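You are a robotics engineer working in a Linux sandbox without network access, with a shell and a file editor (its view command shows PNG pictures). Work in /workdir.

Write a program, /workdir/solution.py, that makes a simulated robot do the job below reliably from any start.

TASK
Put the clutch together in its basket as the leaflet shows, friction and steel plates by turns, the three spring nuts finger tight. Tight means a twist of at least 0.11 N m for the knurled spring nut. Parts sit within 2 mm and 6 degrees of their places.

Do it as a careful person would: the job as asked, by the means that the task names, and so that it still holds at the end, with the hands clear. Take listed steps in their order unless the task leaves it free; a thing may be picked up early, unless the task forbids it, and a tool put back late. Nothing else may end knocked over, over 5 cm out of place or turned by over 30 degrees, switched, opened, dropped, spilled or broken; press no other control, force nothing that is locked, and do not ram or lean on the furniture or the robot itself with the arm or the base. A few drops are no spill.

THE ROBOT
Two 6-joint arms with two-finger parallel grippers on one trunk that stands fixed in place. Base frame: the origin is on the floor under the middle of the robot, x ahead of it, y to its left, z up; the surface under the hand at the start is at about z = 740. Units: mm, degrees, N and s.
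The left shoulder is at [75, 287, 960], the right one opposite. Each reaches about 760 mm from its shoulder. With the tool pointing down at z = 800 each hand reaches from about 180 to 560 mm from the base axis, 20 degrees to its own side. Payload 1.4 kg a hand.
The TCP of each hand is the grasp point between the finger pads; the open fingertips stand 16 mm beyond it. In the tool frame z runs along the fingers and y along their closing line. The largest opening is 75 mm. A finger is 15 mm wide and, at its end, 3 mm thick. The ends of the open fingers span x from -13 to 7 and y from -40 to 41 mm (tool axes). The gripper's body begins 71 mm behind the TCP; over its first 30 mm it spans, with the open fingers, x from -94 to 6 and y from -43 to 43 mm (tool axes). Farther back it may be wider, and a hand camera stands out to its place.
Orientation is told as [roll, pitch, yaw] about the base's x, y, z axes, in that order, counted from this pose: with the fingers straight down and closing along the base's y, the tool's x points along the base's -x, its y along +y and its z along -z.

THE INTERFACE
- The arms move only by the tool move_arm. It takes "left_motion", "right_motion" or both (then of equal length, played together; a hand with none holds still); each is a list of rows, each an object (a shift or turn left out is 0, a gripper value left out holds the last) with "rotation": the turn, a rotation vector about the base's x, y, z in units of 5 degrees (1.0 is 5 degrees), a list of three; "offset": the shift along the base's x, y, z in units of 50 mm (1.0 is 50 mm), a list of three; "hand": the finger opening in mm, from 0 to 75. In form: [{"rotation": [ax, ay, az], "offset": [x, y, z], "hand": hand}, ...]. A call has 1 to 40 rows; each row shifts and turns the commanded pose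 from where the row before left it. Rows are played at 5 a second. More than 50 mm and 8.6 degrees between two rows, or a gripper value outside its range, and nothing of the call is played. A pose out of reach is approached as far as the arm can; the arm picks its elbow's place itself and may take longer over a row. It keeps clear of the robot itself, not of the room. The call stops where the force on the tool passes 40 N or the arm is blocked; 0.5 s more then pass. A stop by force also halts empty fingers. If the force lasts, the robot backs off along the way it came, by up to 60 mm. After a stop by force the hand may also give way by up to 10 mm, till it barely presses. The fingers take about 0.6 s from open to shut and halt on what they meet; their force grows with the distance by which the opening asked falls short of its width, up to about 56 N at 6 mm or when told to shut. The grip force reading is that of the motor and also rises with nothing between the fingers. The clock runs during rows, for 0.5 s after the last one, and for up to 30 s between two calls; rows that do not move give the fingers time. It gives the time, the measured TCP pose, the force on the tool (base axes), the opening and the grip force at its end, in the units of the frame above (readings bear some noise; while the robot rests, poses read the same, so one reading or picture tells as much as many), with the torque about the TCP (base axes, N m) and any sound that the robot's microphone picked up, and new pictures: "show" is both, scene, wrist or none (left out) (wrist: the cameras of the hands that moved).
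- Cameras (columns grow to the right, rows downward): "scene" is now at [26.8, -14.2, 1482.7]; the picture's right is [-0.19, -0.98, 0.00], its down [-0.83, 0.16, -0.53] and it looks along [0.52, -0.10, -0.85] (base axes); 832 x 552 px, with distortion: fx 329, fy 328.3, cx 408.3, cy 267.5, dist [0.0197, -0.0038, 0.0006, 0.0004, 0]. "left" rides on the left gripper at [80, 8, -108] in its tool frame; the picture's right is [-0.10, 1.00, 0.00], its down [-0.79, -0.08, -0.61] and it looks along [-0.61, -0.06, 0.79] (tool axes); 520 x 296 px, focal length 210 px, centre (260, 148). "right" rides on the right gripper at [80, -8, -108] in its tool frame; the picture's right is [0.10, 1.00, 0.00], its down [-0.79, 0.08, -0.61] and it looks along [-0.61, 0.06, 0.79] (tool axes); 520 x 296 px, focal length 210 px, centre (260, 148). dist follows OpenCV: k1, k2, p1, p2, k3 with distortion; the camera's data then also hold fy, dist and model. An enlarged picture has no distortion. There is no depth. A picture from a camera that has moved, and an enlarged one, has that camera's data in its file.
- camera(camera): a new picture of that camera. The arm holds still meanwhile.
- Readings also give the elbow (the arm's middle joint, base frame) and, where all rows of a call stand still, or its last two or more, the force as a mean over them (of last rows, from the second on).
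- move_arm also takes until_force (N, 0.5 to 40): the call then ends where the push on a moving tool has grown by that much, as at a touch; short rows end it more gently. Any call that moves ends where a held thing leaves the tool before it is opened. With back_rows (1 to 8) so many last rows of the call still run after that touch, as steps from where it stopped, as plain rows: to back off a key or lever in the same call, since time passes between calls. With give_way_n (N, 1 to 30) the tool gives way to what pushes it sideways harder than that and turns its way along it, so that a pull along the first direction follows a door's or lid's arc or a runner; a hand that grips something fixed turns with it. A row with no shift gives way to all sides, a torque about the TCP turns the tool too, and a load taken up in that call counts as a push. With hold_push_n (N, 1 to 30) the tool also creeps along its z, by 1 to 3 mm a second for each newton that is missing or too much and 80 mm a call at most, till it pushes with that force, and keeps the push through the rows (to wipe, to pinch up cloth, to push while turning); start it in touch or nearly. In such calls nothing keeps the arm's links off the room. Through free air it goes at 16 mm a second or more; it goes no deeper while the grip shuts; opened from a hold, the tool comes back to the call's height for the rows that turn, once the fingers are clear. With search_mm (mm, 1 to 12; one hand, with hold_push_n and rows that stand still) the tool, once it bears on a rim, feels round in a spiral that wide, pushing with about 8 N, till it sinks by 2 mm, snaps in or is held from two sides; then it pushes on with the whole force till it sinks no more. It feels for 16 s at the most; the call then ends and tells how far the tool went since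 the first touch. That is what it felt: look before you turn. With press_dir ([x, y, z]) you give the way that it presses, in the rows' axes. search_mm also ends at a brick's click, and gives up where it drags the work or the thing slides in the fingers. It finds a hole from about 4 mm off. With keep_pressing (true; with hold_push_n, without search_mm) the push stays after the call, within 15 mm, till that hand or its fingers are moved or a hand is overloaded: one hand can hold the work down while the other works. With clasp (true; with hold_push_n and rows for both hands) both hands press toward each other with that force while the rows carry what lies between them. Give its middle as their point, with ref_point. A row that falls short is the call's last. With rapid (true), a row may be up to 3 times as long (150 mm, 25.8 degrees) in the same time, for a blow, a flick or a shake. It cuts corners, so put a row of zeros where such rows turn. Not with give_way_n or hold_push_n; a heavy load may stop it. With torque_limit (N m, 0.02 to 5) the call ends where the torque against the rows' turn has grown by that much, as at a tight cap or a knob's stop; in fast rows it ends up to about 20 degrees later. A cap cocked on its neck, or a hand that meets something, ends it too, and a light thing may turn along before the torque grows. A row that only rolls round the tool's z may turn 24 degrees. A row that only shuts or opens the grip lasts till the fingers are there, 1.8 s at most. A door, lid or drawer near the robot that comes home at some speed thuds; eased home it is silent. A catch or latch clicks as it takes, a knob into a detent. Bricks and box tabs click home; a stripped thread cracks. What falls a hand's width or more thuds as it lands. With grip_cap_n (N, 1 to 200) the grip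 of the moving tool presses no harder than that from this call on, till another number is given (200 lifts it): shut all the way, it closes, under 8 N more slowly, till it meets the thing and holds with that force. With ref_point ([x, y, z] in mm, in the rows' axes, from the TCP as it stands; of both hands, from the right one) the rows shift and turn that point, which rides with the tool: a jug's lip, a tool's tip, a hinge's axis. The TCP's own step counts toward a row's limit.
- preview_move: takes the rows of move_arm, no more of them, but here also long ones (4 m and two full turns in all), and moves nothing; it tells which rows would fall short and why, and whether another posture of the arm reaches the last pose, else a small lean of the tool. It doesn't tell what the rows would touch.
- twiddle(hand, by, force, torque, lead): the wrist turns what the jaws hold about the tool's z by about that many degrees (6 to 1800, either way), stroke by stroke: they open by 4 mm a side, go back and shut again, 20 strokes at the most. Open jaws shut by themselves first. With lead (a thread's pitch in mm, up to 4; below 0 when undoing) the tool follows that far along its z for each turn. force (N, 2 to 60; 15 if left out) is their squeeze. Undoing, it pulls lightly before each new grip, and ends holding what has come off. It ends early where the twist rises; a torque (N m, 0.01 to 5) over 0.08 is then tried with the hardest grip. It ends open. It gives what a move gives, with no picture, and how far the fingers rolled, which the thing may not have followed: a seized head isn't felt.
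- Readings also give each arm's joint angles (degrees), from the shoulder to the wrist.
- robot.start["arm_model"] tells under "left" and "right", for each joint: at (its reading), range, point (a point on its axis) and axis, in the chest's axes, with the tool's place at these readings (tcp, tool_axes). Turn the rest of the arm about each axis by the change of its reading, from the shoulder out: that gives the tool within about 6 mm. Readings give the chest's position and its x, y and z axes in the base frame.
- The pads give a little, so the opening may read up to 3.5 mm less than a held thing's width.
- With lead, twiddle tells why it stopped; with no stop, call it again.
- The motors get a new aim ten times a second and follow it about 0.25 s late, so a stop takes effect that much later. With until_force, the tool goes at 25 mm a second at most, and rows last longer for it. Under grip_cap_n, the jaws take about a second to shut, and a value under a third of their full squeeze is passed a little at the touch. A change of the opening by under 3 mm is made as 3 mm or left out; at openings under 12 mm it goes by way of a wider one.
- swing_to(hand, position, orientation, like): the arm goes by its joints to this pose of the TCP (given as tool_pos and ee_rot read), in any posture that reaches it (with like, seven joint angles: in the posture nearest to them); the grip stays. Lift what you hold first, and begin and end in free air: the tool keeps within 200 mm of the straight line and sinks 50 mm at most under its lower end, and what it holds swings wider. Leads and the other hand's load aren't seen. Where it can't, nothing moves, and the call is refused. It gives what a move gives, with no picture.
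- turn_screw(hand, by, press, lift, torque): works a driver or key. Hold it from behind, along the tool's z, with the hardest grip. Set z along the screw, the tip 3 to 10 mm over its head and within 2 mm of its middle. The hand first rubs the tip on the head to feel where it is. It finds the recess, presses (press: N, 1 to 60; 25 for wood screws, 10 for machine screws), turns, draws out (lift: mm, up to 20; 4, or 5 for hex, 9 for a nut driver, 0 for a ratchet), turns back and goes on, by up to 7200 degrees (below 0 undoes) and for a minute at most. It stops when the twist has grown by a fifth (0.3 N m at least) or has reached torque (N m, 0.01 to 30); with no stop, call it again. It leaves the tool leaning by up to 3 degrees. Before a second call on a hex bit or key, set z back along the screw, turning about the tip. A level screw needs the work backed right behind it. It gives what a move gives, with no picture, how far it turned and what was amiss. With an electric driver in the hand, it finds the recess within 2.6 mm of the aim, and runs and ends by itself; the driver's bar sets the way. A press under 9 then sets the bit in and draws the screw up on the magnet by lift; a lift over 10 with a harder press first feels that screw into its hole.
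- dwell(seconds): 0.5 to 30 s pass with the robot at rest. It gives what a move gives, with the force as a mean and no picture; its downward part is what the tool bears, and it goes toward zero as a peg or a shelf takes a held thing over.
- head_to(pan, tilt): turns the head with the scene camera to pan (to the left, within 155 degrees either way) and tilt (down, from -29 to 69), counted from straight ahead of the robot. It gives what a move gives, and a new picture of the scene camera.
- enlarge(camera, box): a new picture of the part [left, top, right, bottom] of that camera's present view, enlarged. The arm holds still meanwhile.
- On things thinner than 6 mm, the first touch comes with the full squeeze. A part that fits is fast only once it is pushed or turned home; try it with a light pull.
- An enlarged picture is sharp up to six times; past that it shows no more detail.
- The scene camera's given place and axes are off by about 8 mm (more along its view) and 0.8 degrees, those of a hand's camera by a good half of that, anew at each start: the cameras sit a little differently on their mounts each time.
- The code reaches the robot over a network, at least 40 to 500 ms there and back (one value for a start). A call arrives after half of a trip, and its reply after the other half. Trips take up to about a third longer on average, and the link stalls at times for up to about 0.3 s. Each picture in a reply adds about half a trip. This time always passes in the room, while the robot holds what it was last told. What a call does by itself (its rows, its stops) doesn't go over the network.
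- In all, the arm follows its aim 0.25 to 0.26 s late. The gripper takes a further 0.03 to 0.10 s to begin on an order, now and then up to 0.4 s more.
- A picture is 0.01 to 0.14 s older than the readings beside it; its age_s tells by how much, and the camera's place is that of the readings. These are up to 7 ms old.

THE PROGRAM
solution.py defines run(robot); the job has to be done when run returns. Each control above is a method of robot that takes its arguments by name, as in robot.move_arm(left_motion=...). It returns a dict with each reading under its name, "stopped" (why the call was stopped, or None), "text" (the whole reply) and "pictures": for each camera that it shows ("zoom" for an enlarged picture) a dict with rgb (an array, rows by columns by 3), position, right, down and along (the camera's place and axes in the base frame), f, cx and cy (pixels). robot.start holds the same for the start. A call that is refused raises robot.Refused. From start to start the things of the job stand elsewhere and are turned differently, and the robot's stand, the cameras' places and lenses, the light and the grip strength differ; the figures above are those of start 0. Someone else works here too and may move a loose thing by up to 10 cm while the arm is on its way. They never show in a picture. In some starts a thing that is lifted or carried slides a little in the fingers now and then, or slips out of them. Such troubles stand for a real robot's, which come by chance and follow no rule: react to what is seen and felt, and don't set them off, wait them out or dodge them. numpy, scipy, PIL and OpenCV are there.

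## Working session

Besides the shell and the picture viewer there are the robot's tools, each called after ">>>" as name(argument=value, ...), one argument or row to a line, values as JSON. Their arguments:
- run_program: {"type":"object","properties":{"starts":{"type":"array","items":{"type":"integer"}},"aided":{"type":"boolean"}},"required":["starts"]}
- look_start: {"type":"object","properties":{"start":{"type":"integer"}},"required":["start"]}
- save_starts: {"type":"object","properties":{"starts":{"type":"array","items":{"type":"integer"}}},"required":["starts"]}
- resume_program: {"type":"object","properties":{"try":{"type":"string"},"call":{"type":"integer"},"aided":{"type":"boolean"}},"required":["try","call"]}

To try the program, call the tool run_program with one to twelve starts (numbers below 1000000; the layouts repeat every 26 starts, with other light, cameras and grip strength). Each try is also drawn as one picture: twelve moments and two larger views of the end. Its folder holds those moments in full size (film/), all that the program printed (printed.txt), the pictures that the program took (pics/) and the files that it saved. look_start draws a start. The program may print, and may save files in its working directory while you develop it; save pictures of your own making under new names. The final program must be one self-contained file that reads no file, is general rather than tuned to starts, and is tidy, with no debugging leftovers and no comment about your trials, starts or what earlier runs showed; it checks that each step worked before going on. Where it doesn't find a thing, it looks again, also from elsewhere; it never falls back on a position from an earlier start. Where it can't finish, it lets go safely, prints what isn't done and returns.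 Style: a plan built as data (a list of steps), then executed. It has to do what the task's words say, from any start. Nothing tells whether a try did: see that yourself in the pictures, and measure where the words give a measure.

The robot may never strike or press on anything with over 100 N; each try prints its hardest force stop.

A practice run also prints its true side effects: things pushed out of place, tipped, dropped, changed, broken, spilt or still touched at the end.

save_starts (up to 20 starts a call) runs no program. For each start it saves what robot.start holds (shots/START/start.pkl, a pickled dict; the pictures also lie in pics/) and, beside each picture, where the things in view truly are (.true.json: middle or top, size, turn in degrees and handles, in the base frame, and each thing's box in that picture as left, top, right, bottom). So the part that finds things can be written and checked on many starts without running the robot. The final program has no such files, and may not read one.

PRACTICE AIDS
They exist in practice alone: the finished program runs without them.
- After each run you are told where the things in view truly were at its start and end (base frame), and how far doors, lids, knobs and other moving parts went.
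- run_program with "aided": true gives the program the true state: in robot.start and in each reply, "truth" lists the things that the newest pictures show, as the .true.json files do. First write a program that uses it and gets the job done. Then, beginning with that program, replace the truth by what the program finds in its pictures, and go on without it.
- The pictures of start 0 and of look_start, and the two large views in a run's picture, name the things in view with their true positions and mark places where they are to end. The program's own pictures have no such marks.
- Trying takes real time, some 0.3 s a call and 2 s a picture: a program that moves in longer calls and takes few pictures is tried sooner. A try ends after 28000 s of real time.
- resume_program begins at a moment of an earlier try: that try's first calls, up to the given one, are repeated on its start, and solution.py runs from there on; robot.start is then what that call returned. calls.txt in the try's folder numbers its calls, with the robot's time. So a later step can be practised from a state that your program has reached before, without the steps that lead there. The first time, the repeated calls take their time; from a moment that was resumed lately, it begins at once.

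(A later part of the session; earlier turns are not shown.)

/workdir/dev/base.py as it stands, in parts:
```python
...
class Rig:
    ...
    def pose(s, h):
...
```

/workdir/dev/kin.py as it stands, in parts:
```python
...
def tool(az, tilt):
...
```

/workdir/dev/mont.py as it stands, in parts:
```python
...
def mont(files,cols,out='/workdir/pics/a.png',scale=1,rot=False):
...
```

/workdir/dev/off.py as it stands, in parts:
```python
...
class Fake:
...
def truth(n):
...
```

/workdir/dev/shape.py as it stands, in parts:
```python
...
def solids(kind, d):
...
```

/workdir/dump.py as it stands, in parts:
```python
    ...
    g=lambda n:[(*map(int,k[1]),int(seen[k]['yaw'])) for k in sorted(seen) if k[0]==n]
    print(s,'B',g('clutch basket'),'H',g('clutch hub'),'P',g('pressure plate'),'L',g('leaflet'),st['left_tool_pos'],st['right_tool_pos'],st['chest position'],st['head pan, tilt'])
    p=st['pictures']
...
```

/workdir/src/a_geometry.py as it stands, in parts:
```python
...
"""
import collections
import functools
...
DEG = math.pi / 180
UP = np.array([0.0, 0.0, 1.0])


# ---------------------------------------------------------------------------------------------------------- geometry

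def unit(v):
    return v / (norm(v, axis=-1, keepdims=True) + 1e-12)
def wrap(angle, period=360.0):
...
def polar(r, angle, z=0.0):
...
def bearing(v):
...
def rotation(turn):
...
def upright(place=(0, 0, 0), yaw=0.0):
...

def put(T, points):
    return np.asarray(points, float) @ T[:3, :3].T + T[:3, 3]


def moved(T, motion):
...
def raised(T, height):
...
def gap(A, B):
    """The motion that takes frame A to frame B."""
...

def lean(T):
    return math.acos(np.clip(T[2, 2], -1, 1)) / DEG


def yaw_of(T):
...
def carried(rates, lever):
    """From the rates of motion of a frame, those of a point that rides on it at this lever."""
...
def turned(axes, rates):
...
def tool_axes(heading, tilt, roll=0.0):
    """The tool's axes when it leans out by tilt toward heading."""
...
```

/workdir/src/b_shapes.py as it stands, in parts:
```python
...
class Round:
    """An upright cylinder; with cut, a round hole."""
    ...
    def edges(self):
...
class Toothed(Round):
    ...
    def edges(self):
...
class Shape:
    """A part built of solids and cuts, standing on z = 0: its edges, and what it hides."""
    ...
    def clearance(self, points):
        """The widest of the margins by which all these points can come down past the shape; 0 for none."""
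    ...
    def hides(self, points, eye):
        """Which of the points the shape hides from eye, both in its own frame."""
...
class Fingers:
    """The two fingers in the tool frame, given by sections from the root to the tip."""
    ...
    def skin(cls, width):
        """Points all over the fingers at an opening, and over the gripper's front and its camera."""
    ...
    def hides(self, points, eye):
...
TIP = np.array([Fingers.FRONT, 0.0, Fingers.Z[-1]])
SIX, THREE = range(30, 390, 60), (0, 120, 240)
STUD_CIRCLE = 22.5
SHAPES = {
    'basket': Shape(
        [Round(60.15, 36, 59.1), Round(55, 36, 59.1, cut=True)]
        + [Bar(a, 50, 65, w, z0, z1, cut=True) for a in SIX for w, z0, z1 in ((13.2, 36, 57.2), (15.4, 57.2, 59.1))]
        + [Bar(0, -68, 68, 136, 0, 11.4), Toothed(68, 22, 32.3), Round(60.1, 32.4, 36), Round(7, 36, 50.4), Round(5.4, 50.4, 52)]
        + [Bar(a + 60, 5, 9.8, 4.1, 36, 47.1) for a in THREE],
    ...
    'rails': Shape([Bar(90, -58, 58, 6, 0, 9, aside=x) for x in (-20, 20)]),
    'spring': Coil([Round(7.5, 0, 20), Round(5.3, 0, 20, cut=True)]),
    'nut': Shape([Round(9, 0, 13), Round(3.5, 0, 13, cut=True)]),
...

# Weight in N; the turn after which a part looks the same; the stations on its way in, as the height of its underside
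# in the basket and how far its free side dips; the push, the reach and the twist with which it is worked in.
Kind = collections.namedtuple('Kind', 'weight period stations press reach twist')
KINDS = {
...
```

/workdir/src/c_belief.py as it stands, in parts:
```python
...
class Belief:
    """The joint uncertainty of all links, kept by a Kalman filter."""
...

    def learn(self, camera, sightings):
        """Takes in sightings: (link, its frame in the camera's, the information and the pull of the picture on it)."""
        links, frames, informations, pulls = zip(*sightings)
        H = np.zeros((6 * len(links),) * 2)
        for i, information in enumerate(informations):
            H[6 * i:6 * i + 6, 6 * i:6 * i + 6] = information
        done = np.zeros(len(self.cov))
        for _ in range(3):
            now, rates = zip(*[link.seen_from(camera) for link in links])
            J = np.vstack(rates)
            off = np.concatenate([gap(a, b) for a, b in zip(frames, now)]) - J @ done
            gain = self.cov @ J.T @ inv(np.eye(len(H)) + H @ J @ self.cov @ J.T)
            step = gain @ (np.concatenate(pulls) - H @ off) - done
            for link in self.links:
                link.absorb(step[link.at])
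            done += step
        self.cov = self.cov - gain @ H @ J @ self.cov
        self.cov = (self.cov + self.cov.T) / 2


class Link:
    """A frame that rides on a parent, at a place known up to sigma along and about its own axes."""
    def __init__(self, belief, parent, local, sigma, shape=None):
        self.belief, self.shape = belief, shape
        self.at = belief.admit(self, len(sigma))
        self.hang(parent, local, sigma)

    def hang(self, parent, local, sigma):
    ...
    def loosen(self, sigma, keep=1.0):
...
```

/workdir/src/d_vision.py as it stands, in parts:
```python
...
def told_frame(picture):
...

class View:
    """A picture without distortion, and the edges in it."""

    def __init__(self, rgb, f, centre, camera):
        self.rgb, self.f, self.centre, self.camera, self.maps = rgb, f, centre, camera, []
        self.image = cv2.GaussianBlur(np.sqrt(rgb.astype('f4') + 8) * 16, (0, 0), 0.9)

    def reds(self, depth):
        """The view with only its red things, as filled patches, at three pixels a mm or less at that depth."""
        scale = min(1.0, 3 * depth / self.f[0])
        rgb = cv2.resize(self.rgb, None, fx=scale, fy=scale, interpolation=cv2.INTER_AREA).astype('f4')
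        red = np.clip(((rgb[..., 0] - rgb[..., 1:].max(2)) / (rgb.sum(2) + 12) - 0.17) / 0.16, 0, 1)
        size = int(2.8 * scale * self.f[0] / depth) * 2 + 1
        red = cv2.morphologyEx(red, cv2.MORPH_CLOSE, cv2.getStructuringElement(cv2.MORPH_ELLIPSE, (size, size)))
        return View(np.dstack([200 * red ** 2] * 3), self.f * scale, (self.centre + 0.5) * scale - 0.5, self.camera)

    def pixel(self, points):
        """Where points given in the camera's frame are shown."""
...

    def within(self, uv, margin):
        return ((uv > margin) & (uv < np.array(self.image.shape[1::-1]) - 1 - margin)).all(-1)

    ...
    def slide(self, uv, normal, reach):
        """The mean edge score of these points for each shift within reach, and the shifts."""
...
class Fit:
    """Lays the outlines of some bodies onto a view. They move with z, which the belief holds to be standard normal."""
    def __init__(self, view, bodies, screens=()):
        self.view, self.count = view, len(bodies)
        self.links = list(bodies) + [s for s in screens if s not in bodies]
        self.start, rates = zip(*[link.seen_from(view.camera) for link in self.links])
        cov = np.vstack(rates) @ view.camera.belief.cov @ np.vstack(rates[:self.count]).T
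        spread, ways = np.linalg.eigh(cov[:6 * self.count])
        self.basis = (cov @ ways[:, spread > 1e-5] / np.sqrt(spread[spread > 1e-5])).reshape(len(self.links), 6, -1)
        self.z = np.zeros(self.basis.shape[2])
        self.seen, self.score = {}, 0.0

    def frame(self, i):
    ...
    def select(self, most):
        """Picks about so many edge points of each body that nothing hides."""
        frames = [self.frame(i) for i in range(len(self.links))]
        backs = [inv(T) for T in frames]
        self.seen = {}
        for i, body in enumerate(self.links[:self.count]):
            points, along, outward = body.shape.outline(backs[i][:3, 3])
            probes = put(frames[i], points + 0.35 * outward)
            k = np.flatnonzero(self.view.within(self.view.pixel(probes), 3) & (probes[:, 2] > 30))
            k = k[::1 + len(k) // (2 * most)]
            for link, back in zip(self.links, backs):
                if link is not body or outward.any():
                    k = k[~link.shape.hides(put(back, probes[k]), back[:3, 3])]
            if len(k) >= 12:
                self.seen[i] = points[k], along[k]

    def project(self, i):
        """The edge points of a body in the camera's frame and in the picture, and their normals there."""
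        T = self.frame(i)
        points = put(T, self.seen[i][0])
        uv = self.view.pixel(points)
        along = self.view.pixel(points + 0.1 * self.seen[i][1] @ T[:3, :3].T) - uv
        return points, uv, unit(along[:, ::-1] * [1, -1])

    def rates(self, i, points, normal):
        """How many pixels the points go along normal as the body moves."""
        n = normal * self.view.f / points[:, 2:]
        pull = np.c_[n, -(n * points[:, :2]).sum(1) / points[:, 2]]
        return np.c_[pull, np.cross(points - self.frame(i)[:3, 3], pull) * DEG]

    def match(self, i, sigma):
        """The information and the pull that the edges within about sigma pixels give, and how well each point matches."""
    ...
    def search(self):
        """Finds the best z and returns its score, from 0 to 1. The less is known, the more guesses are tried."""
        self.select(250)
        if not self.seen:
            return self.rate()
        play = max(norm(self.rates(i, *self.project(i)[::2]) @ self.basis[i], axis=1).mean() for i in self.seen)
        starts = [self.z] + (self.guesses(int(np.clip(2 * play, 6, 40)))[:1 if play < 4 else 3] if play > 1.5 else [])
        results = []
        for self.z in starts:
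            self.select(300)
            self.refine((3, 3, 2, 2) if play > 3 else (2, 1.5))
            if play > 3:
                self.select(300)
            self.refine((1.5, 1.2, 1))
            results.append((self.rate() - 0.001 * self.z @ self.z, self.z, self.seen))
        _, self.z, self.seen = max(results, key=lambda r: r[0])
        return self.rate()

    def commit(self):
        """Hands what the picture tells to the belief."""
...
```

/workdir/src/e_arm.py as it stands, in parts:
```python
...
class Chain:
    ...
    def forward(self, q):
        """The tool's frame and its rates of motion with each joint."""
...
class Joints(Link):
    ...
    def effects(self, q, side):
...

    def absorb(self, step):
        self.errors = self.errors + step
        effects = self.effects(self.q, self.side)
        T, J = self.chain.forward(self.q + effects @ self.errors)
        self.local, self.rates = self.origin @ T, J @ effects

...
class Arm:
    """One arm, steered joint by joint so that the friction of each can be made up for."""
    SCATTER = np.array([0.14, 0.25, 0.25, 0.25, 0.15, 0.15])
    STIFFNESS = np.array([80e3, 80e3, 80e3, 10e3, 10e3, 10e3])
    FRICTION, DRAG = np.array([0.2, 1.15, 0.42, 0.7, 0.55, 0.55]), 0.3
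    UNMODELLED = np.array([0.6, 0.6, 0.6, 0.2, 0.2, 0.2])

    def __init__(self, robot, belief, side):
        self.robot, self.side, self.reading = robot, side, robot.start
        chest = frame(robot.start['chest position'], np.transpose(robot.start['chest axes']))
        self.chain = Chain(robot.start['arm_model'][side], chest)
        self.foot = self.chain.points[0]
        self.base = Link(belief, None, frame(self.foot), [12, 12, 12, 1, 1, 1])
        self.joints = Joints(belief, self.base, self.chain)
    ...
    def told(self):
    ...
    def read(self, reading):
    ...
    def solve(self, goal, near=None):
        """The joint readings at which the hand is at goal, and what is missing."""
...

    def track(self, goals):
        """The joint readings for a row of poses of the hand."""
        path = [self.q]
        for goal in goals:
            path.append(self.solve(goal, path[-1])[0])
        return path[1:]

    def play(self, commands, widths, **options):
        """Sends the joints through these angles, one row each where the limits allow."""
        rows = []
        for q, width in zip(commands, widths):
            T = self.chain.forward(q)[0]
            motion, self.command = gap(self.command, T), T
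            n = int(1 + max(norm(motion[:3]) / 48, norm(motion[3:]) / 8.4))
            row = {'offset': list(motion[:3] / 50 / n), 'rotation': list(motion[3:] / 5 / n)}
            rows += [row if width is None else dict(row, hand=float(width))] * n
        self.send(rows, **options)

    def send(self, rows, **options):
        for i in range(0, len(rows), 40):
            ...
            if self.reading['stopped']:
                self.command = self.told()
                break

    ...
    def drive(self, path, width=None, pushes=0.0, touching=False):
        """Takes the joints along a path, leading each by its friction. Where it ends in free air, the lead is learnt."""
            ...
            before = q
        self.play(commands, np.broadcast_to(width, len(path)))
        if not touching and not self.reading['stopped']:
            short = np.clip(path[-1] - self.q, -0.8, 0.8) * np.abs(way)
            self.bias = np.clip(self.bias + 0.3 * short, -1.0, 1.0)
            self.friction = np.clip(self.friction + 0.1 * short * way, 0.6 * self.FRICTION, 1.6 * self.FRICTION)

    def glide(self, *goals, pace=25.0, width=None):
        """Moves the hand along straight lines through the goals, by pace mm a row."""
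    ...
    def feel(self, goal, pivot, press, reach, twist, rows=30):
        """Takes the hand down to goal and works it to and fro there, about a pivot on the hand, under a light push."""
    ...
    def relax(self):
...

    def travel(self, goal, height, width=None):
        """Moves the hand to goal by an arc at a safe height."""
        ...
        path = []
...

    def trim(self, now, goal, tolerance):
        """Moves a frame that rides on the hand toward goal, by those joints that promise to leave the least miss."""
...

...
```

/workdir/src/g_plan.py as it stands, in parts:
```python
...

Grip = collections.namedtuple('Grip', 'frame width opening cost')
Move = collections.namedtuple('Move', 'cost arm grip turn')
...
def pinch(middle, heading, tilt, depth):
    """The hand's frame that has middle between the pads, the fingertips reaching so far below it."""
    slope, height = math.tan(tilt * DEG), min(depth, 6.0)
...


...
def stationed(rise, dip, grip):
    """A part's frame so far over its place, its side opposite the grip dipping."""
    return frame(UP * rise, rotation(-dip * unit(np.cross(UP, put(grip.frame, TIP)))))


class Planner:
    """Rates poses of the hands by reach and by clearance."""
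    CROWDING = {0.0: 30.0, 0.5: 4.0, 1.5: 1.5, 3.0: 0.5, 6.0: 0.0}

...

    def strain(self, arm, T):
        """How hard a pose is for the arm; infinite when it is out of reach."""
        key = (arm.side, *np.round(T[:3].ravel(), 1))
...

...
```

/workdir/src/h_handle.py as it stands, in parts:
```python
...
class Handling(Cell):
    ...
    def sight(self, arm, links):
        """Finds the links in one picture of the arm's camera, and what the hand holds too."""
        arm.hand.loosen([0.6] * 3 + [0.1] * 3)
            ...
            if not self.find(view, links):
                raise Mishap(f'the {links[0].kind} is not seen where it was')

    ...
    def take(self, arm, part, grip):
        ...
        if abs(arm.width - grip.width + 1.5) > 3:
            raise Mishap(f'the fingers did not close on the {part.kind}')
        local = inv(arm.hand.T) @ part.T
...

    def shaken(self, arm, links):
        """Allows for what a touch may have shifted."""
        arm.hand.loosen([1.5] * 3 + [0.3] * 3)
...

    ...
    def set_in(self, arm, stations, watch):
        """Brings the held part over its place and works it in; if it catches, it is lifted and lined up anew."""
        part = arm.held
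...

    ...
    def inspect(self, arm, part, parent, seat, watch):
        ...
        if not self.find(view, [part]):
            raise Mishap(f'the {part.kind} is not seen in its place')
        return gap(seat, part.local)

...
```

```bash
cd /workdir; for s in 0 1 3 4 5 6 8 10; do grep -E "^(=====|in hand|STOPPED|MISHAP|TRUE|SOUND)" runs/018_start$s/log.txt | sed 's/  */ /g' | grep -B2 -A2 -E "^STOPPED|^MISHAP" | grep -v "^--" | sed "s/^/$s: /" | cut -c1-170 | awk '!/spring/' | head -14; done
```

```text
0: in hand [-1.52 -0.25 -0.98 -0.47 -0.45 -0.12] 18.0 bias [-0.08 0.1 -0.25 -0.07 -0.1 -0.24]
0: ===== steel plate right 6.4 tilt 28 324.1
0: STOPPED stopped in row 5 (right hand): the held thing left the tool; the commanded pose is now the measured one
0: MISHAP the steel plate has slipped out of the fingers 0.0 [ 578.69 -312.13 813.74]
0: TRUE {'name': 'steel clutch plate', 'centre': [579.0, -351.0, 759.0], 'size': [108.0, 108.0, 2.0], 'yaw': -91.0, 'tilt': 0, 'foot_top_z': [758.0, 760.0]}
0: ===== steel plate right 6.4 tilt 28 408.3
0: in hand [-0.91 0.05 0.31 0.09 -0.13 0.04] 15.0 bias [-0.22 -0.45 0.22 -0.17 -0.13 0.04]
1: ===== friction plate left 4.5 tilt 41 362.7
1: in hand [-0.36 -0.27 0.45 0.95 -0.31 1.62] 17.8 bias [ 0.04 0.08 -0.38 0.1 -0.05 0.12]
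1: MISHAP the friction plate is not seen in the hand 17.4 [570.25 -19.85 857.99]
1: TRUE {'name': 'friction plate', 'centre': [614.0, 2.0, 810.0], 'size': [119.0, 109.0, 4.0], 'yaw': -148.0, 'tilt': 0, 'foot_top_z': [808.0, 811.0]}
1: ===== friction plate right 6.5 tilt 41 403.7
1: ===== friction plate left 9.4 tilt 41 402.2
1: in hand [-0.01 -0.37 0.15 0.32 0.74 0.78] 17.8 bias [ 0.04 0.24 -0.54 0.19 -0.05 0.13]
1: STOPPED stopped in row 19 (left hand): the held thing left the tool; the commanded pose is now the measured one
1: MISHAP the friction plate has slipped out of the fingers 0.0 [585.25 -26.34 827.21]
1: TRUE {'name': 'friction plate', 'centre': [614.0, 0.0, 810.0], 'size': [119.0, 109.0, 4.0], 'yaw': -147.0, 'tilt': 0, 'foot_top_z': [808.0, 811.0]}
1: ===== friction plate left 11.8 tilt 41 560.5
1: in hand [-0.98 0.62 0.32 2.23 3.62 -1.47] 14.1 bias [ 0.3 -1. 0.78 -0.09 0.83 0.72]
3: in hand [ 0.78 -0. -0.02 0.05 0.31 0.25] 14.5 bias [ 0.23 -0.08 0.01 -0.01 -0.2 0.24]
5: in hand [-0.4 0.09 -0.18 -0.72 0.22 -0.22] 14.5 bias [ 0.26 -0.06 -0.41 0.03 0.3 0.25]
6: ===== steel plate right 6.1 tilt 35 41.2
6: in hand [ 0.13 0.09 -1.81 0.32 0.56 0.36] 19.1 bias [-0.11 -0.46 0.54 -0.18 0.14 -0.04]
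6: STOPPED stopped in row 16 (right hand): the force on the tool passed its limit at 44 N (the readings are from after the stop); the commanded pose is now the measured o
6: STOPPED stopped in row 13 (right hand): the force on the tool passed its limit at 40 N (the readings are from after the stop); the commanded pose is now the measured o
6: ===== friction plate left 5.0 tilt 46 156.1
6: in hand [-0.02 -0.47 0.2 0.24 -0.41 0.42] 17.8 bias [ 0.48 -0.35 -0.6 1. 0.82 1. ]
6: in hand [ 0.65 0.15 -1.52 -0. 0.46 0.47] 14.5 bias [-0.07 0.06 -0.18 0.05 -0.08 -0.24]
6: in hand [ 0.14 0.68 -0.92 0.11 -1.62 0.34] 13.9 bias [ 0. 0.01 0.04 -0.04 -0.24 -0.11]
10: ===== steel plate right 6.4 tilt 41 188.9
10: in hand [-0.85 0.09 1.71 -0.16 -0.36 0.18] 19.2 bias [ 0.02 -0.19 -0.21 -0.05 -0.02 0.1 ]
10: STOPPED stopped in row 6 (right hand): the held thing left the tool; the commanded pose is now the measured one
10: MISHAP the steel plate has slipped out of the fingers 0.0 [ 628.38 -322.17 914.06]
10: TRUE {'name': 'steel clutch plate', 'centre': [629.0, -364.0, 756.0], 'size': [108.0, 108.0, 2.0], 'yaw': -89.0, 'tilt': 6, 'foot_top_z': [749.0, 763.0]}
```

```bash
cd /workdir && cat > dev/sv2.py <<'E'
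exec(open('/workdir/dev/off.py').read())
ims=[]
for n in (2,9,12,11):
    im=Fake(n).start['pictures']['scene']['rgb']; ims.append(im[120:420,190:650])
    print(n,[(t['name'][:12],t['centre'],t.get('tilt')) for t in truth(n) if 'nut' in t['name'] or 'hub' in t['name'] or 'pressure' in t['name']])
mont(ims,2,scale=1.7)
E
python dev/sv2.py
```

```text
2 [('clutch hub', [671.0, 175.0, 773.0], 9), ('pressure pla', [417.0, -378.0, 759.0], 0), ('knurled spri', [372.0, -72.0, 755.0], 0), ('knurled spri', [418.0, -156.0, 755.0], 0), ('knurled spri', [311.0, -209.0, 746.0], 0)]
9 [('clutch hub', [688.0, 51.0, 775.0], 0), ('pressure pla', [422.0, -431.0, 759.0], 0), ('knurled spri', [481.0, -152.0, 755.0], 0), ('knurled spri', [422.0, -274.0, 755.0], 0), ('knurled spri', [364.0, -287.0, 749.0], 90)]
12 [('clutch hub', [646.0, 158.0, 775.0], 0), ('pressure pla', [387.0, -327.0, 759.0], 0), ('knurled spri', [397.0, -19.0, 755.0], 0), ('knurled spri', [321.0, -139.0, 751.0], 39), ('knurled spri', [358.0, -186.0, 755.0], 0)]
11 [('clutch hub', [719.0, 196.0, 774.0], 9), ('pressure pla', [430.0, -231.0, 759.0], 0), ('knurled spri', [440.0, -40.0, 755.0], 0), ('knurled spri', [398.0, -63.0, 755.0], 0), ('knurled spri', [384.0, -142.0, 755.0], 0)]
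```

View /workdir/pics/a.png

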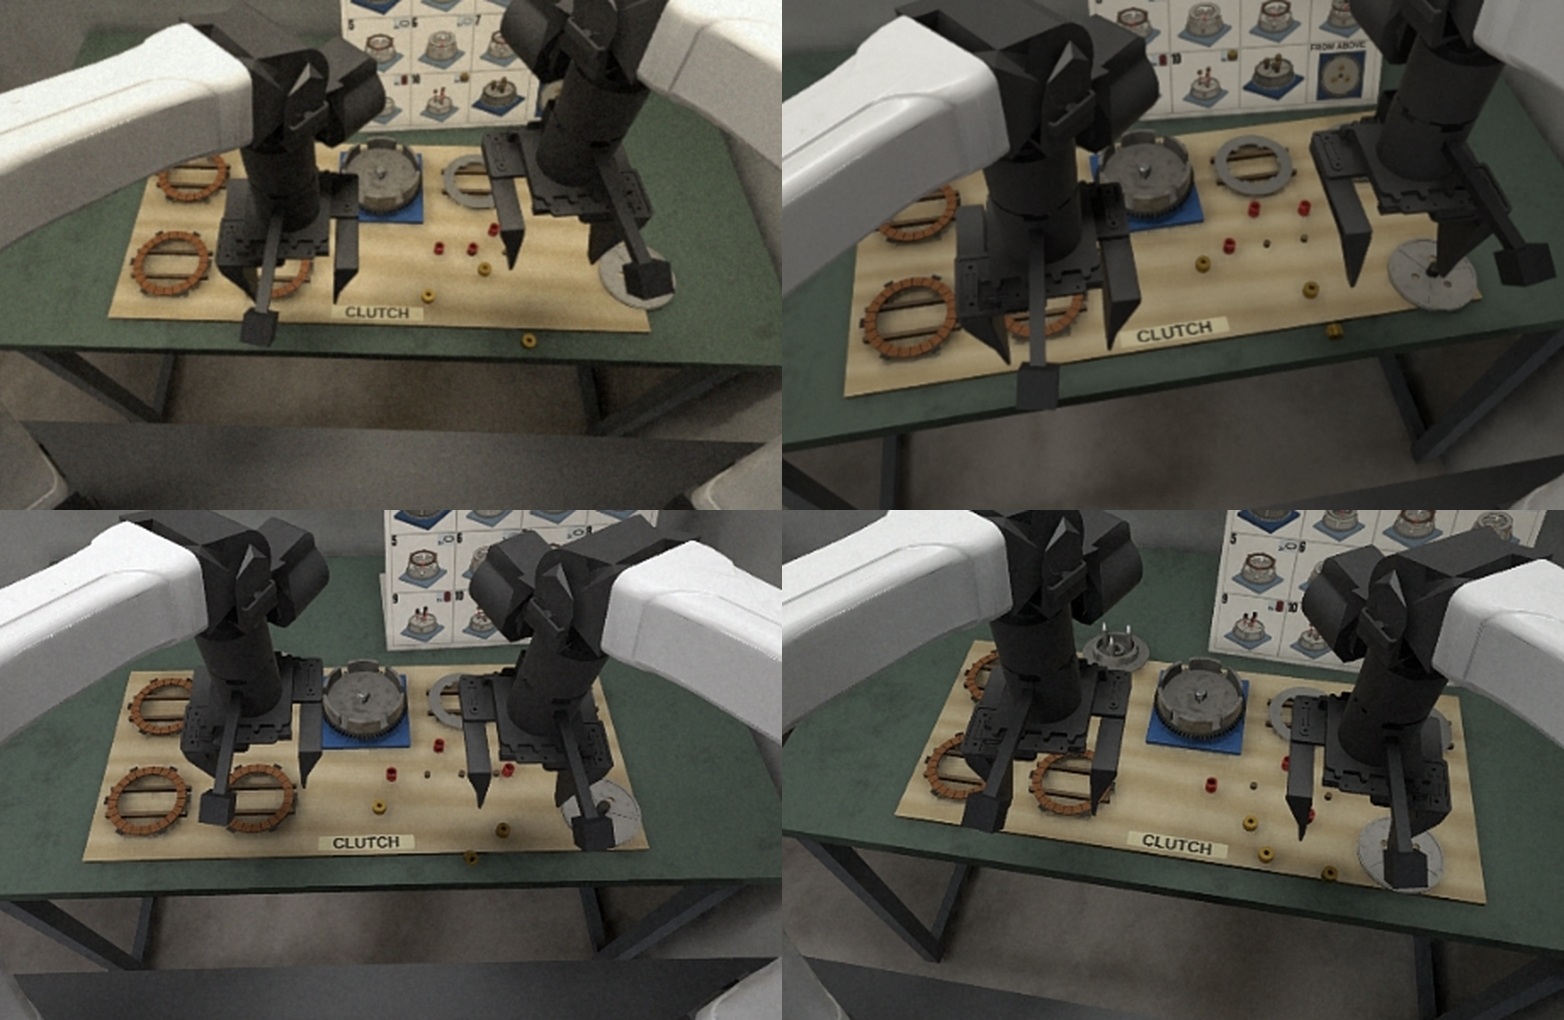

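```bash
cd /workdir && cat > dev/th.py <<'E'
import re,glob,collections,numpy as np
np.set_printoptions(precision=2,suppress=True)
S=collections.defaultdict(list); R=collections.defaultdict(list)
for f in glob.glob('/workdir/runs/018*/log.txt')+glob.glob('/workdir/runs/02[01]*/log.txt'):
    for l in open(f):
        if l.startswith('fit'):
            for k,s in re.findall(r'(basket|hub|friction plate|steel plate|pressure plate|nut|fingers) (\d\.\d\d) n',l): S[k].append(float(s))
        m=re.match(r'RESULT (\D+?) (\d )?\[(.*?)\]',l)
        if m:
            e=np.array(m[3].split(),float); R[m[1]].append((round(e[2],1),round(float(np.hypot(e[3],e[4])),1),round(float(np.hypot(e[0],e[1])),1)))
for k,v in S.items(): print(k,len(v),np.percentile(v,[1,5,25,50,95]))
for k,v in R.items():
    a=np.array(v); ok=a[a[:,0]<1.8]
    print(k,len(v),'seated z',ok[:,0].min() if len(ok) else 0,ok.max(0) if len(ok) else 0,'hung',[tuple(map(float,x[:2])) for x in sorted(v) if x[0]>=1.8][:9])
E
python dev/th.py
```

```text
basket 785 [0.43 0.48 0.53 0.56 0.66]
hub 803 [0.34 0.39 0.45 0.49 0.57]
friction plate 418 [0.21 0.27 0.52 0.57 0.66]
steel plate 479 [0.2  0.28 0.58 0.64 0.75]
pressure plate 163 [0.18 0.25 0.51 0.54 0.66]
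nut 122 [0.32 0.49 0.59 0.62 0.73]
fingers 20 [0.74 0.74 0.75 0.77 0.83]
hub 10 seated z 0.3 [0.7 0.2 0.8] hung []
friction plate 24 seated z -0.4 [0.6 0.3 0.7] hung [(3.2, 2.9), (7.0, 1.6)]
steel plate 22 seated z -0.1 [0.5 0.4 0.5] hung [(2.9, 2.5), (3.0, 2.6), (3.1, 2.6), (4.4, 2.1), (9.6, 2.0), (10.4, 1.9), (10.5, 1.8), (12.8, 3.3)]
pressure plate 9 seated z -0.4 [0.2 0.6 0.9] hung []
spring 10 seated z -1.9 [0.8 0.8 0.5] hung [(1.8, 2.7), (3.0, 15.4), (3.6, 5.3)]
nut 2 seated z 0 0 hung [(10.1, 0.5), (10.2, 1.2)]
```

```bash
cd /workdir && cp -r src dev/src_old && grep -hE -A3 "^===== (hub|pressure)" runs/018_start*/log.txt >/dev/null; for k in hub pressure; do for s in 0 1 3 4 5 6; do grep -E "^(=====|in hand)" runs/018_start$s/log.txt | grep -A1 "===== $k" | grep "in hand" | sed 's/.*\] \([0-9.]*\) bias.*/\1/' ; done | xargs echo $k; done
python - <<'E'
def sub(f,a,b,cnt=1):
    s=open(f).read(); assert a in s,(f,a); open(f,'w').write(s.replace(a,b,cnt))
def cut(f,a,b,new):
    s=open(f).read(); i=s.index(a); j=s.index(b,i) if b else len(s); open(f,'w').write(s[:i]+new+s[j:])
# geometry
sub('src/a_geometry.py','''UP = np.array([0.0, 0.0, 1.0])
''','''UP = np.array([0.0, 0.0, 1.0])


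class Mishap(Exception):
    """Something went otherwise than planned; the step has to look again."""
''')
sub('src/a_geometry.py','''def put(T, points):''','''def tipped(angle, toward):
    """The axes of a thing whose top leans by angle toward a bearing."""
    return rotation(UP * toward) @ rotation([0, angle, 0])


def put(T, points):''')
sub('src/a_geometry.py','''def lean(T):''','''def apart(a, b):
    """The level distance between two points."""
    return norm(a[:2] - b[:2])


def lean(T):''')
# shapes
sub('src/b_shapes.py','''    'spring': Coil''','''    'peg': Shape([Round(4, 0, 9)]),
    'spring': Coil''')
cut('src/b_shapes.py','\n\n# Weight in N',None,'''RINGS, SMALL = ('friction plate', 'steel plate'), ('spring', 'nut')

# The board that carries the basket, in the basket's frame.
BOARD_MIDDLE, BOARD_HALF, BOARD_THICKNESS, PEGS = (-70, 0), (165, 380), 9.0, ((-115, -90), (-115, -140), (-115, -190))

# Weight in N; the turn after which a part looks the same; the stations on its way in, as the height of its underside
# in the basket and how far its free side dips; the points, counted toward the grip, that tell whether it has got
# there; the push, the reach and the twist with which it is worked in; for how many rounds, and in how many tries.
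Kind = collections.namedtuple('Kind', 'weight period stations probes press reach twist rounds tries')
KINDS = {
    'hub': Kind(1.7, 120, ((62, 0), (49, 0), (36, 0)), (0,), 1.5, 1.5, 2.0, 4, 3),
    'friction plate': Kind(0.3, 60, ((63.5, 2.5), (56, 2.5), (54.5, 0)), (0, 57), 1.2, 1.8, 1.3, 3, 2),
    'steel plate': Kind(0.7, 60, ((64, 3), (55.7, 7.2)), (-35,), 1.2, 1.8, 1.5, 2, 1),
    'pressure plate': Kind(1.0, 120, ((90, 0), (76, 0), (70, 0)), (0,), 1.2, 1.5, 2.0, 4, 3),
    'spring': Kind(0.05, 15, ((90, 0), (76, 0), (69, 0)), (0,), 1.0, 1.5, 0.0, 4, 3),
    'nut': Kind(0.2, 15, ((90, 0), (84.3, 0)), (0,), 1.2, 2.2, 0.0, 4, 3),
}
''')
# belief
sub('src/c_belief.py','''    def learn(self''','''    def dismiss(self, link):
        self.cov = np.delete(np.delete(self.cov, link.at, 0), link.at, 1)
        self.links.remove(link)
        start = 0
        for other in self.links:
            other.at = slice(start, start + other.at.stop - other.at.start)
            start = other.at.stop

    def learn(self''')
sub('src/c_belief.py',"self.belief, self.shape = belief, shape","self.belief, self.shape, self.score = belief, shape, 0.0")
sub('src/c_belief.py','''    def absorb(self, step):''','''    def jostle(self, pivot, sigma):
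        """Allows for a motion along and about the parent's axes, at a pivot in the parent's frame."""
        rates = turned(self.local[:3, :3].T, carried(np.diag(sigma), self.local[:3, 3] - pivot))
        self.belief.cov[self.at, self.at] += rates @ rates.T

    def absorb(self, step):''')
# vision
sub('src/d_vision.py','''class View:''','''def tint(rgb, kind):
    """How surely each pixel has the red of a spring or the gold of a nut, from 0 to 1."""
    r, g, b = np.moveaxis(rgb.astype('f4'), -1, 0)
    excess = r - np.maximum(g, b) if kind == 'spring' else g - b - 2 * np.maximum(r - 1.5 * g, 0) - np.maximum(g - r, 0)
    return np.clip((excess / (r + g + b + 12) - 0.17) / 0.16, 0, 1)


class View:''')
cut('src/d_vision.py',"        rgb = cv2.resize(self.rgb","        size = int(2.8",'''        red = tint(cv2.resize(self.rgb, None, fx=scale, fy=scale, interpolation=cv2.INTER_AREA), 'spring')
''')
sub('src/d_vision.py','''    def within(self''','''    def shown(self, points):
        """Where points given in the base frame are shown."""
        return self.pixel(put(inv(self.camera.T), points))

    def hit(self, uv, height):
        """Where the ray through a pixel comes down to that height."""
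        T = self.camera.T
        ray = T[:3, :3] @ np.r_[(uv - self.centre) / self.f, 1]
        return T[:3, 3] + ray * (height - T[2, 3]) / min(ray[2], -0.01)

    def scale(self, point):
        """Pixels a mm at a point."""
        return self.f[0] / max(put(inv(self.camera.T), point)[2], 60)

    def normals(self, points, along):
        """Where edge points given in the camera's frame are shown, and the edges' normals there."""
        uv = self.pixel(points)
        return uv, unit((self.pixel(points + 0.1 * along) - uv)[:, ::-1] * [1, -1])

    def within(self''')
cut('src/d_vision.py',"        uv = self.view.pixel(points)\n        along","    def rates",'''        return (points, *self.view.normals(points, self.seen[i][1] @ T[:3, :3].T))

''')
sub('src/d_vision.py',"self.seen, self.score = {}, 0.0","self.seen, self.shares, self.scores, self.score = {}, {}, {}, 0.0")
cut('src/d_vision.py',"            k = np.flatnonzero(self.view.within","            if len(k) >= 12",'''            inside = self.view.within(self.view.pixel(probes), 3) & (probes[:, 2] > 30)
            k = np.flatnonzero(inside)[::1 + inside.sum() // (2 * most)]
            if outward.any():
                k = k[~body.shape.hides(put(backs[i], probes[k]), backs[i][:3, 3])]
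            facing = len(k)
            for link, back in zip(self.links, backs):
                if link is not body:
                    k = k[~link.shape.hides(put(back, probes[k]), back[:3, 3])]
            self.shares[body] = inside.mean() * len(k) / max(facing, 1)
''')
sub('src/d_vision.py','''results.append((self.rate() - 0.001 * self.z @ self.z, self.z, self.seen))
        _, self.z, self.seen = max''','''results.append((self.rate() - 0.001 * self.z @ self.z, self.z, self.seen, self.shares))
        _, self.z, self.seen, self.shares = max''')
sub('src/d_vision.py',"        self.seen = {}\n        for i, body","        self.seen, self.shares = {}, {}\n        for i, body")
# arm
cut('src/e_arm.py',"    def track(self","    def play",'''    def pose(self, q):
        """Where the hand is at these joint readings."""
        true = q + self.joints.effects(q, 0 * q) @ self.joints.errors
        return self.base.T @ self.joints.origin @ self.chain.forward(true)[0] @ self.hand.local

    def track(self, goals):
        """The joint readings for a row of poses of the hand."""
        path = [self.q]
        for goal in goals:
            path.append(self.solve(goal, path[-1])[0])
        return path[1:]

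''')
sub('src/e_arm.py','''                self.command = self.told()
                break''','''                self.command = self.told()
                raise Mishap(self.reading['stopped'])''')
sub('src/e_arm.py',"if not touching and not self.reading['stopped']:","if not touching:")
sub('src/e_arm.py',"-1.0, 1.0)","-1.4, 1.4)")
cut('src/e_arm.py',"    def travel(self","    def trim",'''    def lift(self, height=45.0):
        self.glide(raised(self.hand.T, height), pace=9)

    def aloft(self, T, near):
        """The joint readings for a pose, raised till hand and load pass over everything and drawn in to a bent elbow."""
        points = np.vstack([Fingers.skin(20)] + ([put(self.held.local, self.held.shape.edges[0])] if self.held else []))
        T = raised(T, max(0.0, self.CRUISE - put(T, points)[:, 2].min()))
        for inward in range(0, 80, 5):
            q, miss = self.solve(frame(polar(-inward, bearing(T[:3, 3] - self.foot))) @ T, near)
            if q[2] > 25 and miss < 0.5:
                break
        return q

    def between(self, a, b):
        motion = gap(self.chain.forward(a)[0], self.chain.forward(b)[0])
        n = int(1 + max(norm(motion[:3]) / 28, norm(motion[3:]) / 6))
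        return [a + (b - a) * (i + 1) / n for i in range(n)]

    def travel(self, goal, width=None):
        """Moves the hand to goal: up, across at a safe height, and down."""
        end, miss = self.solve(goal, self.ready(goal))
        if miss > 15:
            raise Mishap(f'the {self.side} hand cannot reach where it is to go')
        up, over = self.aloft(self.hand.T, self.q), self.aloft(goal, end)
        across = [self.aloft(self.pose(q), q) for q in self.between(up, over)]
        self.drive(self.between(self.q, up) + across + self.between(over, end), width)

    def ready(self, goal):
        """A plain posture that faces goal."""
        return np.array([bearing(goal[:3, 3] - self.foot), 45, 80, 20, 90, 0])

''')
sub('src/e_arm.py',"    UNMODELLED = np","    CRUISE = BOARD + 115\n    UNMODELLED = np")
sub('src/b_shapes.py',"# The board that carries the basket, in the basket's frame.\n","# The board that carries the basket: about how high its top is, and its build in the basket's frame.\nBOARD = 749.0\n")
E
cat > src/f_cell.py <<'E'


# --------------------------------------------------------------------------------------------------------- work cell

class Part(Link):
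    def __init__(self, belief, kind, parent, T, sigma):
        super().__init__(belief, parent, inv(parent.T) @ T, sigma, SHAPES[kind])
        self.kind = kind


class Cell:
    """The robot, its cameras and the parts, with all that is believed about them."""
    SEEN, SURE = 0.3, 0.42

    def __init__(self, robot):
        self.robot, self.belief = robot, Belief()
        self.board = Link(self.belief, None, frame(UP * BOARD), [0, 0, 6, 0, 0, 0])
        self.arms = [Arm(robot, self.belief, side) for side in ('left', 'right')]
        self.lens = robot.start['pictures']['scene']
        self.head = Link(self.belief, None, told_frame(self.lens), np.zeros(6))
        self.scene = Link(self.belief, self.head, np.eye(4), [8, 8, 12, 0.7, 0.7, 0.7])
        self.parts, self.basket, self.arm = [], None, self.arms[0]

    def add(self, kind, T, sigma, parent=None):
        self.parts.append(Part(self.belief, kind, parent or self.board, T, sigma))
        return self.parts[-1]

    def remove(self, part):
        self.parts.remove(part)
        self.belief.dismiss(part)

    def all(self, kind):
        return [p for p in self.parts if p.kind == kind]

    def loose(self, kinds=KINDS):
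        return [p for p in self.parts if p.kind in kinds and p.parent is self.board]

    def off_board(self, points):
        """How far points lie outside the board's outline; below 0 inside."""
        return (np.abs(put(inv(self.basket.T), points)[..., :2] - BOARD_MIDDLE) - BOARD_HALF).max(-1)

    def ground(self, points):
        """The height of the board, or beside it of the table, under these points."""
        return self.board.place[2] - BOARD_THICKNESS * (self.off_board(points) > 0.5)

    def zoom(self, arm, points, margins):
        """An enlarged picture of these points, by the arm's camera or, with no arm, by the scene camera."""
        camera, lens, name = (arm.camera, arm.lens, arm.side) if arm else (self.scene, self.lens, 'scene')
        size, points = np.array(lens['rgb'].shape[1::-1]), put(inv(camera.T), points)
        scale = lens['f'] / np.maximum(points[:, 2:], 40)
        uv, slack = points[:, :2] * scale + [lens['cx'], lens['cy']], np.reshape(margins, (-1, 1)) * scale
        low, high = np.clip((uv - slack).min(0), 0, size), np.clip((uv + slack).max(0), 0, size)
        half = size / 2 * np.clip(((high - low) / size).max(), 1 / 6, 1)
        middle = np.clip((low + high) / 2, half, size - half)
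        box = [int(round(v)) for v in (*(middle - half), *(middle + half))]
        shot = self.robot.enlarge(camera=name, box=box)['pictures']['zoom']
        f, centre = np.array([shot['f'], shot.get('fy', shot['f'])]), np.array([shot['cx'], shot['cy']]) - 0.5
        return View(shot['rgb'], f, centre, camera)

    def picture(self, arm, links):
        """An enlarged picture that holds these links, wherever they may be."""
        camera = arm.camera if arm else self.scene
        points = [put(link.T, link.shape.outline(put(inv(link.T), camera.place))[0]) for link in links]
        return self.zoom(arm, np.vstack(points), np.repeat([4 + 2 * link.doubt(camera) for link in links], [len(p) for p in points]))

    def fit(self, view, links):
        near = [p for p in self.parts if p.kind != 'peg' and any(norm(p.place - link.place) < 150 for link in links)]
        if isinstance(links[0].shape, Coil):
            view = view.reds(norm(links[0].place - view.camera.place))
        fit = Fit(view, links, near + [arm.hand for arm in self.arms])
        fit.search()
        return fit

    def find(self, view, links, widen=None):
        """Fits the links to the view, learns from those that are found there, and tells whether the first one is.

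        Where that one fits worse than it should, widen() allows for more, which stands if it makes the fit better."""
        first, fit = links[0], self.fit(view, links)
        if widen and fit.scores.get(first, 0) < max(self.SURE, 0.85 * first.score):
            cov = self.belief.cov.copy()
            widen()
            wider = self.fit(view, links)
            if wider.scores.get(first, 0) > fit.scores.get(first, 0) + 0.06:
                fit = wider
            else:
                self.belief.cov = cov
        fit.seen = {i: seen for i, seen in fit.seen.items() if fit.scores[links[i]] >= self.SEEN}
        if 0 in fit.seen:
            first.score = fit.scores[first]
            fit.commit()
        return 0 in fit.seen

    def turn_head(self, pan, tilt):
        picture = self.robot.head_to(pan=float(pan), tilt=float(tilt))['pictures']['scene']
        self.head.hang(None, told_frame(picture), [1.5, 1.5, 1.5, 0.2, 0.2, 0.2])

    def park(self, arm):
        side = np.sign(arm.foot[1])
        rest = frame([260, side * 470, BOARD + 240], tool_axes(side * 35, 0))
        if norm(arm.hand.place - rest[:3, 3]) > 60:
            arm.travel(rest)

    def use(self, arm):
        """Parks the other arm, or with no arm both."""
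        for other in self.arms:
            if other is not arm:
                self.park(other)
        self.arm = arm or self.arm


def hand_at(tip, heading, tilt):
    """The hand's frame that has the leading corner of the fingertips at tip."""
    axes = tool_axes(heading, tilt)
    return frame(tip - axes @ TIP, axes)
E
rm src/g_plan.py src/h_handle.py src/i_nuts.py
cat > src/g_find.py <<'E'


# ----------------------------------------------------------------------------------------------------------- finding

Guess = collections.namedtuple('Guess', 'kind T sigma parent bonus', defaults=(None, 0.0))


def leans(*angles):
    """Axes that lean by these angles to all sides, about eight degrees apart."""
    return [tipped(a, toward) @ rotation(-UP * toward) for a in angles for toward in np.arange(0, 360, 480 / max(a, 1))]


class Finding(Cell):
    """Finding parts of which nothing is known yet."""
    REGION = (-320, 190), (-480, 480)

    def rate(self, view, guess):
        """How well a guess can be fitted, how much of it is in sight, and where the fit puts it."""
        part = self.add(*guess[:4])
        fit = self.fit(view, [part])
        self.remove(part)
        return fit.score + guess.bonus, fit.shares.get(part, 0), view.camera.T @ fit.frame(0)

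    def best(self, view, guesses, in_sight=0.5):
        """The score and the guess that fit best, and where the fit puts it. Guesses that are mostly hidden count less."""
        rated = [(self.rate(view, guess), guess) for guess in guesses]
        return max(((score * min(1, share / in_sight), guess, T) for (score, share, T), guess in rated), key=lambda r: r[0])

    def adopt(self, view, guess):
        part = self.add(*guess[:4])
        if self.find(view, [part]):
            return part
        self.remove(part)
        return None

    def sweep(self, view, kind, places, axes):
        """Slides a part's big circles over the view, round each of the places. Gives scores and frames, best first."""
        circles = [s.edges()[1] for s in SHAPES[kind].solids if type(s) is Round and s.r > 25]
        points, along = (np.vstack(a)[::len(circles) + 1] for a in zip(*circles))
        back, found = inv(view.camera.T), []
        for place in places:
            middle, reach = view.shown(place), 50 * view.scale(place)
            for R in axes if view.within(middle, 0) and reach < 150 else ():
                T = back @ frame(place, R)
                score, shift = view.slide(*view.normals(put(T, points), along @ T[:3, :3].T), reach)
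                k = np.unravel_index(score.argmax(), score.shape)
                found.append((float(score[k]), kind, frame(view.hit(middle + shift[k], place[2]), R)))
        return sorted(found, key=lambda f: -f[0])

    def region(self, step, heights=(0,)):
        """Places all over the board and the table round it."""
        xs, ys = (np.linspace(low, high, int(2 + (high - low) / step)) for low, high in self.REGION)
        return put(self.basket.T, list(itertools.product(xs, ys, heights)))

    def find_basket(self, arm):
        places = np.array(list(itertools.product(range(300, 861, 80), range(-400, 401, 80), [BOARD])), float)
        view, sites = self.zoom(arm, places, 30), []
        for _, _, T in self.sweep(view, 'basket', places, [np.eye(3)]):
            if len(sites) < 5 and all(apart(T[:3, 3], site) > 40 for site in sites):
                sites.append(T[:3, 3])
        for site in sites:
            view = self.zoom(arm, [site + UP * 25], 100)
            score, guess, _ = self.best(view, [Guess('basket', upright(site, yaw), [6, 6, 0, 0.2, 0.2, 7]) for yaw in (0, -15, 15)])
            self.basket = self.adopt(view, guess) if score > self.SURE else None
            if self.basket:
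                for x, y in PEGS:
                    self.add('peg', self.basket.T @ frame([x, y, 0]), np.zeros(6), self.basket)
                return True
        return False

    def support(self, kind, place):
        """How high a part would lie at a place."""
        rails = self.all('rails')
        if kind in RINGS and (not rails or any(apart(place, r.place) < 25 for r in rails)):
            return self.board.place[2] + SHAPES['rails'].height
        return self.ground(place)

    def postures(self, view, kind, T, yaws):
        """Guesses for a big part that is shown at T: as it is given there, and lying flat."""
        flat = view.hit(view.shown(T[:3, 3]), self.support(kind, T[:3, 3]))
        guesses = [Guess(kind, T @ upright(yaw=yaw), [6, 6, 8, 4, 4, 8]) for yaw in yaws]
        return guesses + [Guess(kind, upright(flat, yaw_of(T) + yaw), [4, 4, 0.3, 0.3, 0.3, 8], None, 0.04) for yaw in yaws if lean(T) < 10]

    def find_big(self, arm, view, missing, axes, heights):
        """Looks for the missing plates and hub wherever their circles show, and tells by a closer picture what lies there."""
        kinds = [kind for kind in +missing if kind not in SMALL]
        proposals = [p for kind in kinds for p in self.sweep(view, kind, self.region(80, heights), axes)]
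        tried = []
        for _, _, site in sorted(proposals, key=lambda p: -p[0]):
            place, left = site[:3, 3], sum(missing[kind] for kind in kinds)
            if left <= 0 or len(tried) >= 7 + 2 * len(kinds):
                break
            known = tried + [p.place for p in self.loose() if p.kind not in SMALL] + [self.basket.place + UP * z for z in (30, 55)]
            if any(norm(view.shown(place) - view.shown(other)) < 22 * view.scale(place) for other in known):
                continue
            tried.append(place)
            close = self.zoom(arm, [place + UP * 12], 72)
            rough = [self.best(close, self.postures(close, kind, site, [0])) for kind in KINDS if kind not in SMALL]
            fine = [self.best(close, self.postures(close, guess.kind, T, range(0, KINDS[guess.kind].period, 15)))
                    for score, guess, T in rough if score > max(0.25, 0.8 * max(r[0] for r in rough))]
            score, guess, _ = max(fine, key=lambda f: f[0], default=(0, None, None))
            if score > self.SURE and missing[guess.kind] > 0 and self.adopt(close, guess):
                missing[guess.kind] -= 1

    def stances(self, view, kind, uv):
        """Guesses for a spring or nut that is shown at uv: standing, leaning or lying."""
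        shape = SHAPES[kind]
        middle, radius, guesses = UP * shape.height / 2, shape.solids[0].r, []
        place = view.hit(uv, self.board.place[2] + middle[2])
        floor, doubt = self.ground(place), 0.3 if abs(self.off_board(place)) > 14 else 5.0
        for plate in self.all('pressure plate'):
            top = plate.place[2] + 4.1
            if apart(view.hit(uv, top + middle[2]), plate.place) < 54:
                floor, doubt = top, 1.0
        for angle, toward in [(0, 0)] + [(40, a) for a in range(0, 360, 60)] + [(90, a) for a in range(0, 180, 30)]:
            R = tipped(angle, toward)
            place = view.hit(uv, floor + middle[2] * R[2, 2] + radius * abs(R[2, 0]))
            sigma = {0: [4, 4, doubt, 0.3, 0.3, 0], 40: [4, 4, 4, 15, 15, 0], 90: [doubt, 4, 4, 13, 0.5, 0]}[angle]
            guesses.append(Guess(kind, frame(place - R @ middle, R), sigma, None, {0: 0.05, 40: -0.03, 90: 0.0}[angle]))
        return guesses

    def find_small(self, arm, view, missing, kind):
        """Looks for the missing springs or nuts where their colour is densest, and fits them to a closer picture."""
        height, (rows, columns) = SHAPES[kind].height, np.indices(view.rgb.shape[:2])
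        colour = tint(view.rgb, kind)
        outline = view.shown(put(self.basket.T, [(x, y, height) for x in np.linspace(*self.REGION[0], 9) for y in np.linspace(*self.REGION[1], 17)]))
        colour *= cv2.fillConvexPoly(np.zeros_like(colour), cv2.convexHull(np.clip(outline, -1e4, 1e4).astype('i4')), 1)

        def blank(point):
            u, v = view.shown(point)
            colour[np.hypot(columns - u, rows - v) < 12 * view.scale(point)] = 0
        for hub, angle in itertools.product([h for h in self.all('hub') if h.parent is self.basket], THREE):
            for z in (32, 42, 52):
                blank(put(hub.T, polar(STUD_CIRCLE, angle, z)))
        for part in self.loose([kind]):
            blank(put(part.T, UP * height / 2))
        for _ in range(missing[kind] + 4):
            dense = cv2.GaussianBlur(colour, (0, 0), 5 * view.scale(view.hit(view.centre, BOARD)))
            uv = np.array(np.unravel_index(dense.argmax(), dense.shape))[::-1]
            if missing[kind] <= 0 or dense.max() < 0.12:
                break
            guesses = self.stances(view, kind, uv)
            middle = put(guesses[0].T, UP * height / 2)
            blank(middle)
            close = self.zoom(arm, [middle], 30)
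            score, guess, T = self.best(close, guesses[:1])
            if score < 0.72:
                score, guess, T = self.best(close, guesses)
            fresh = all(norm(put(T, UP * height / 2) - put(p.T, UP * height / 2)) > 11 for p in self.all(kind))
            if score > self.SURE + 0.06 and fresh and self.adopt(close, guess):
                missing[kind] -= 1
                blank(put(T, UP * height / 2))

    def survey(self, arm, wanted, kinds=KINDS):
        """Looks over the board for those of the wanted parts that are not known yet."""
        missing = collections.Counter({kind: wanted[kind] - len(self.loose([kind])) for kind in kinds})
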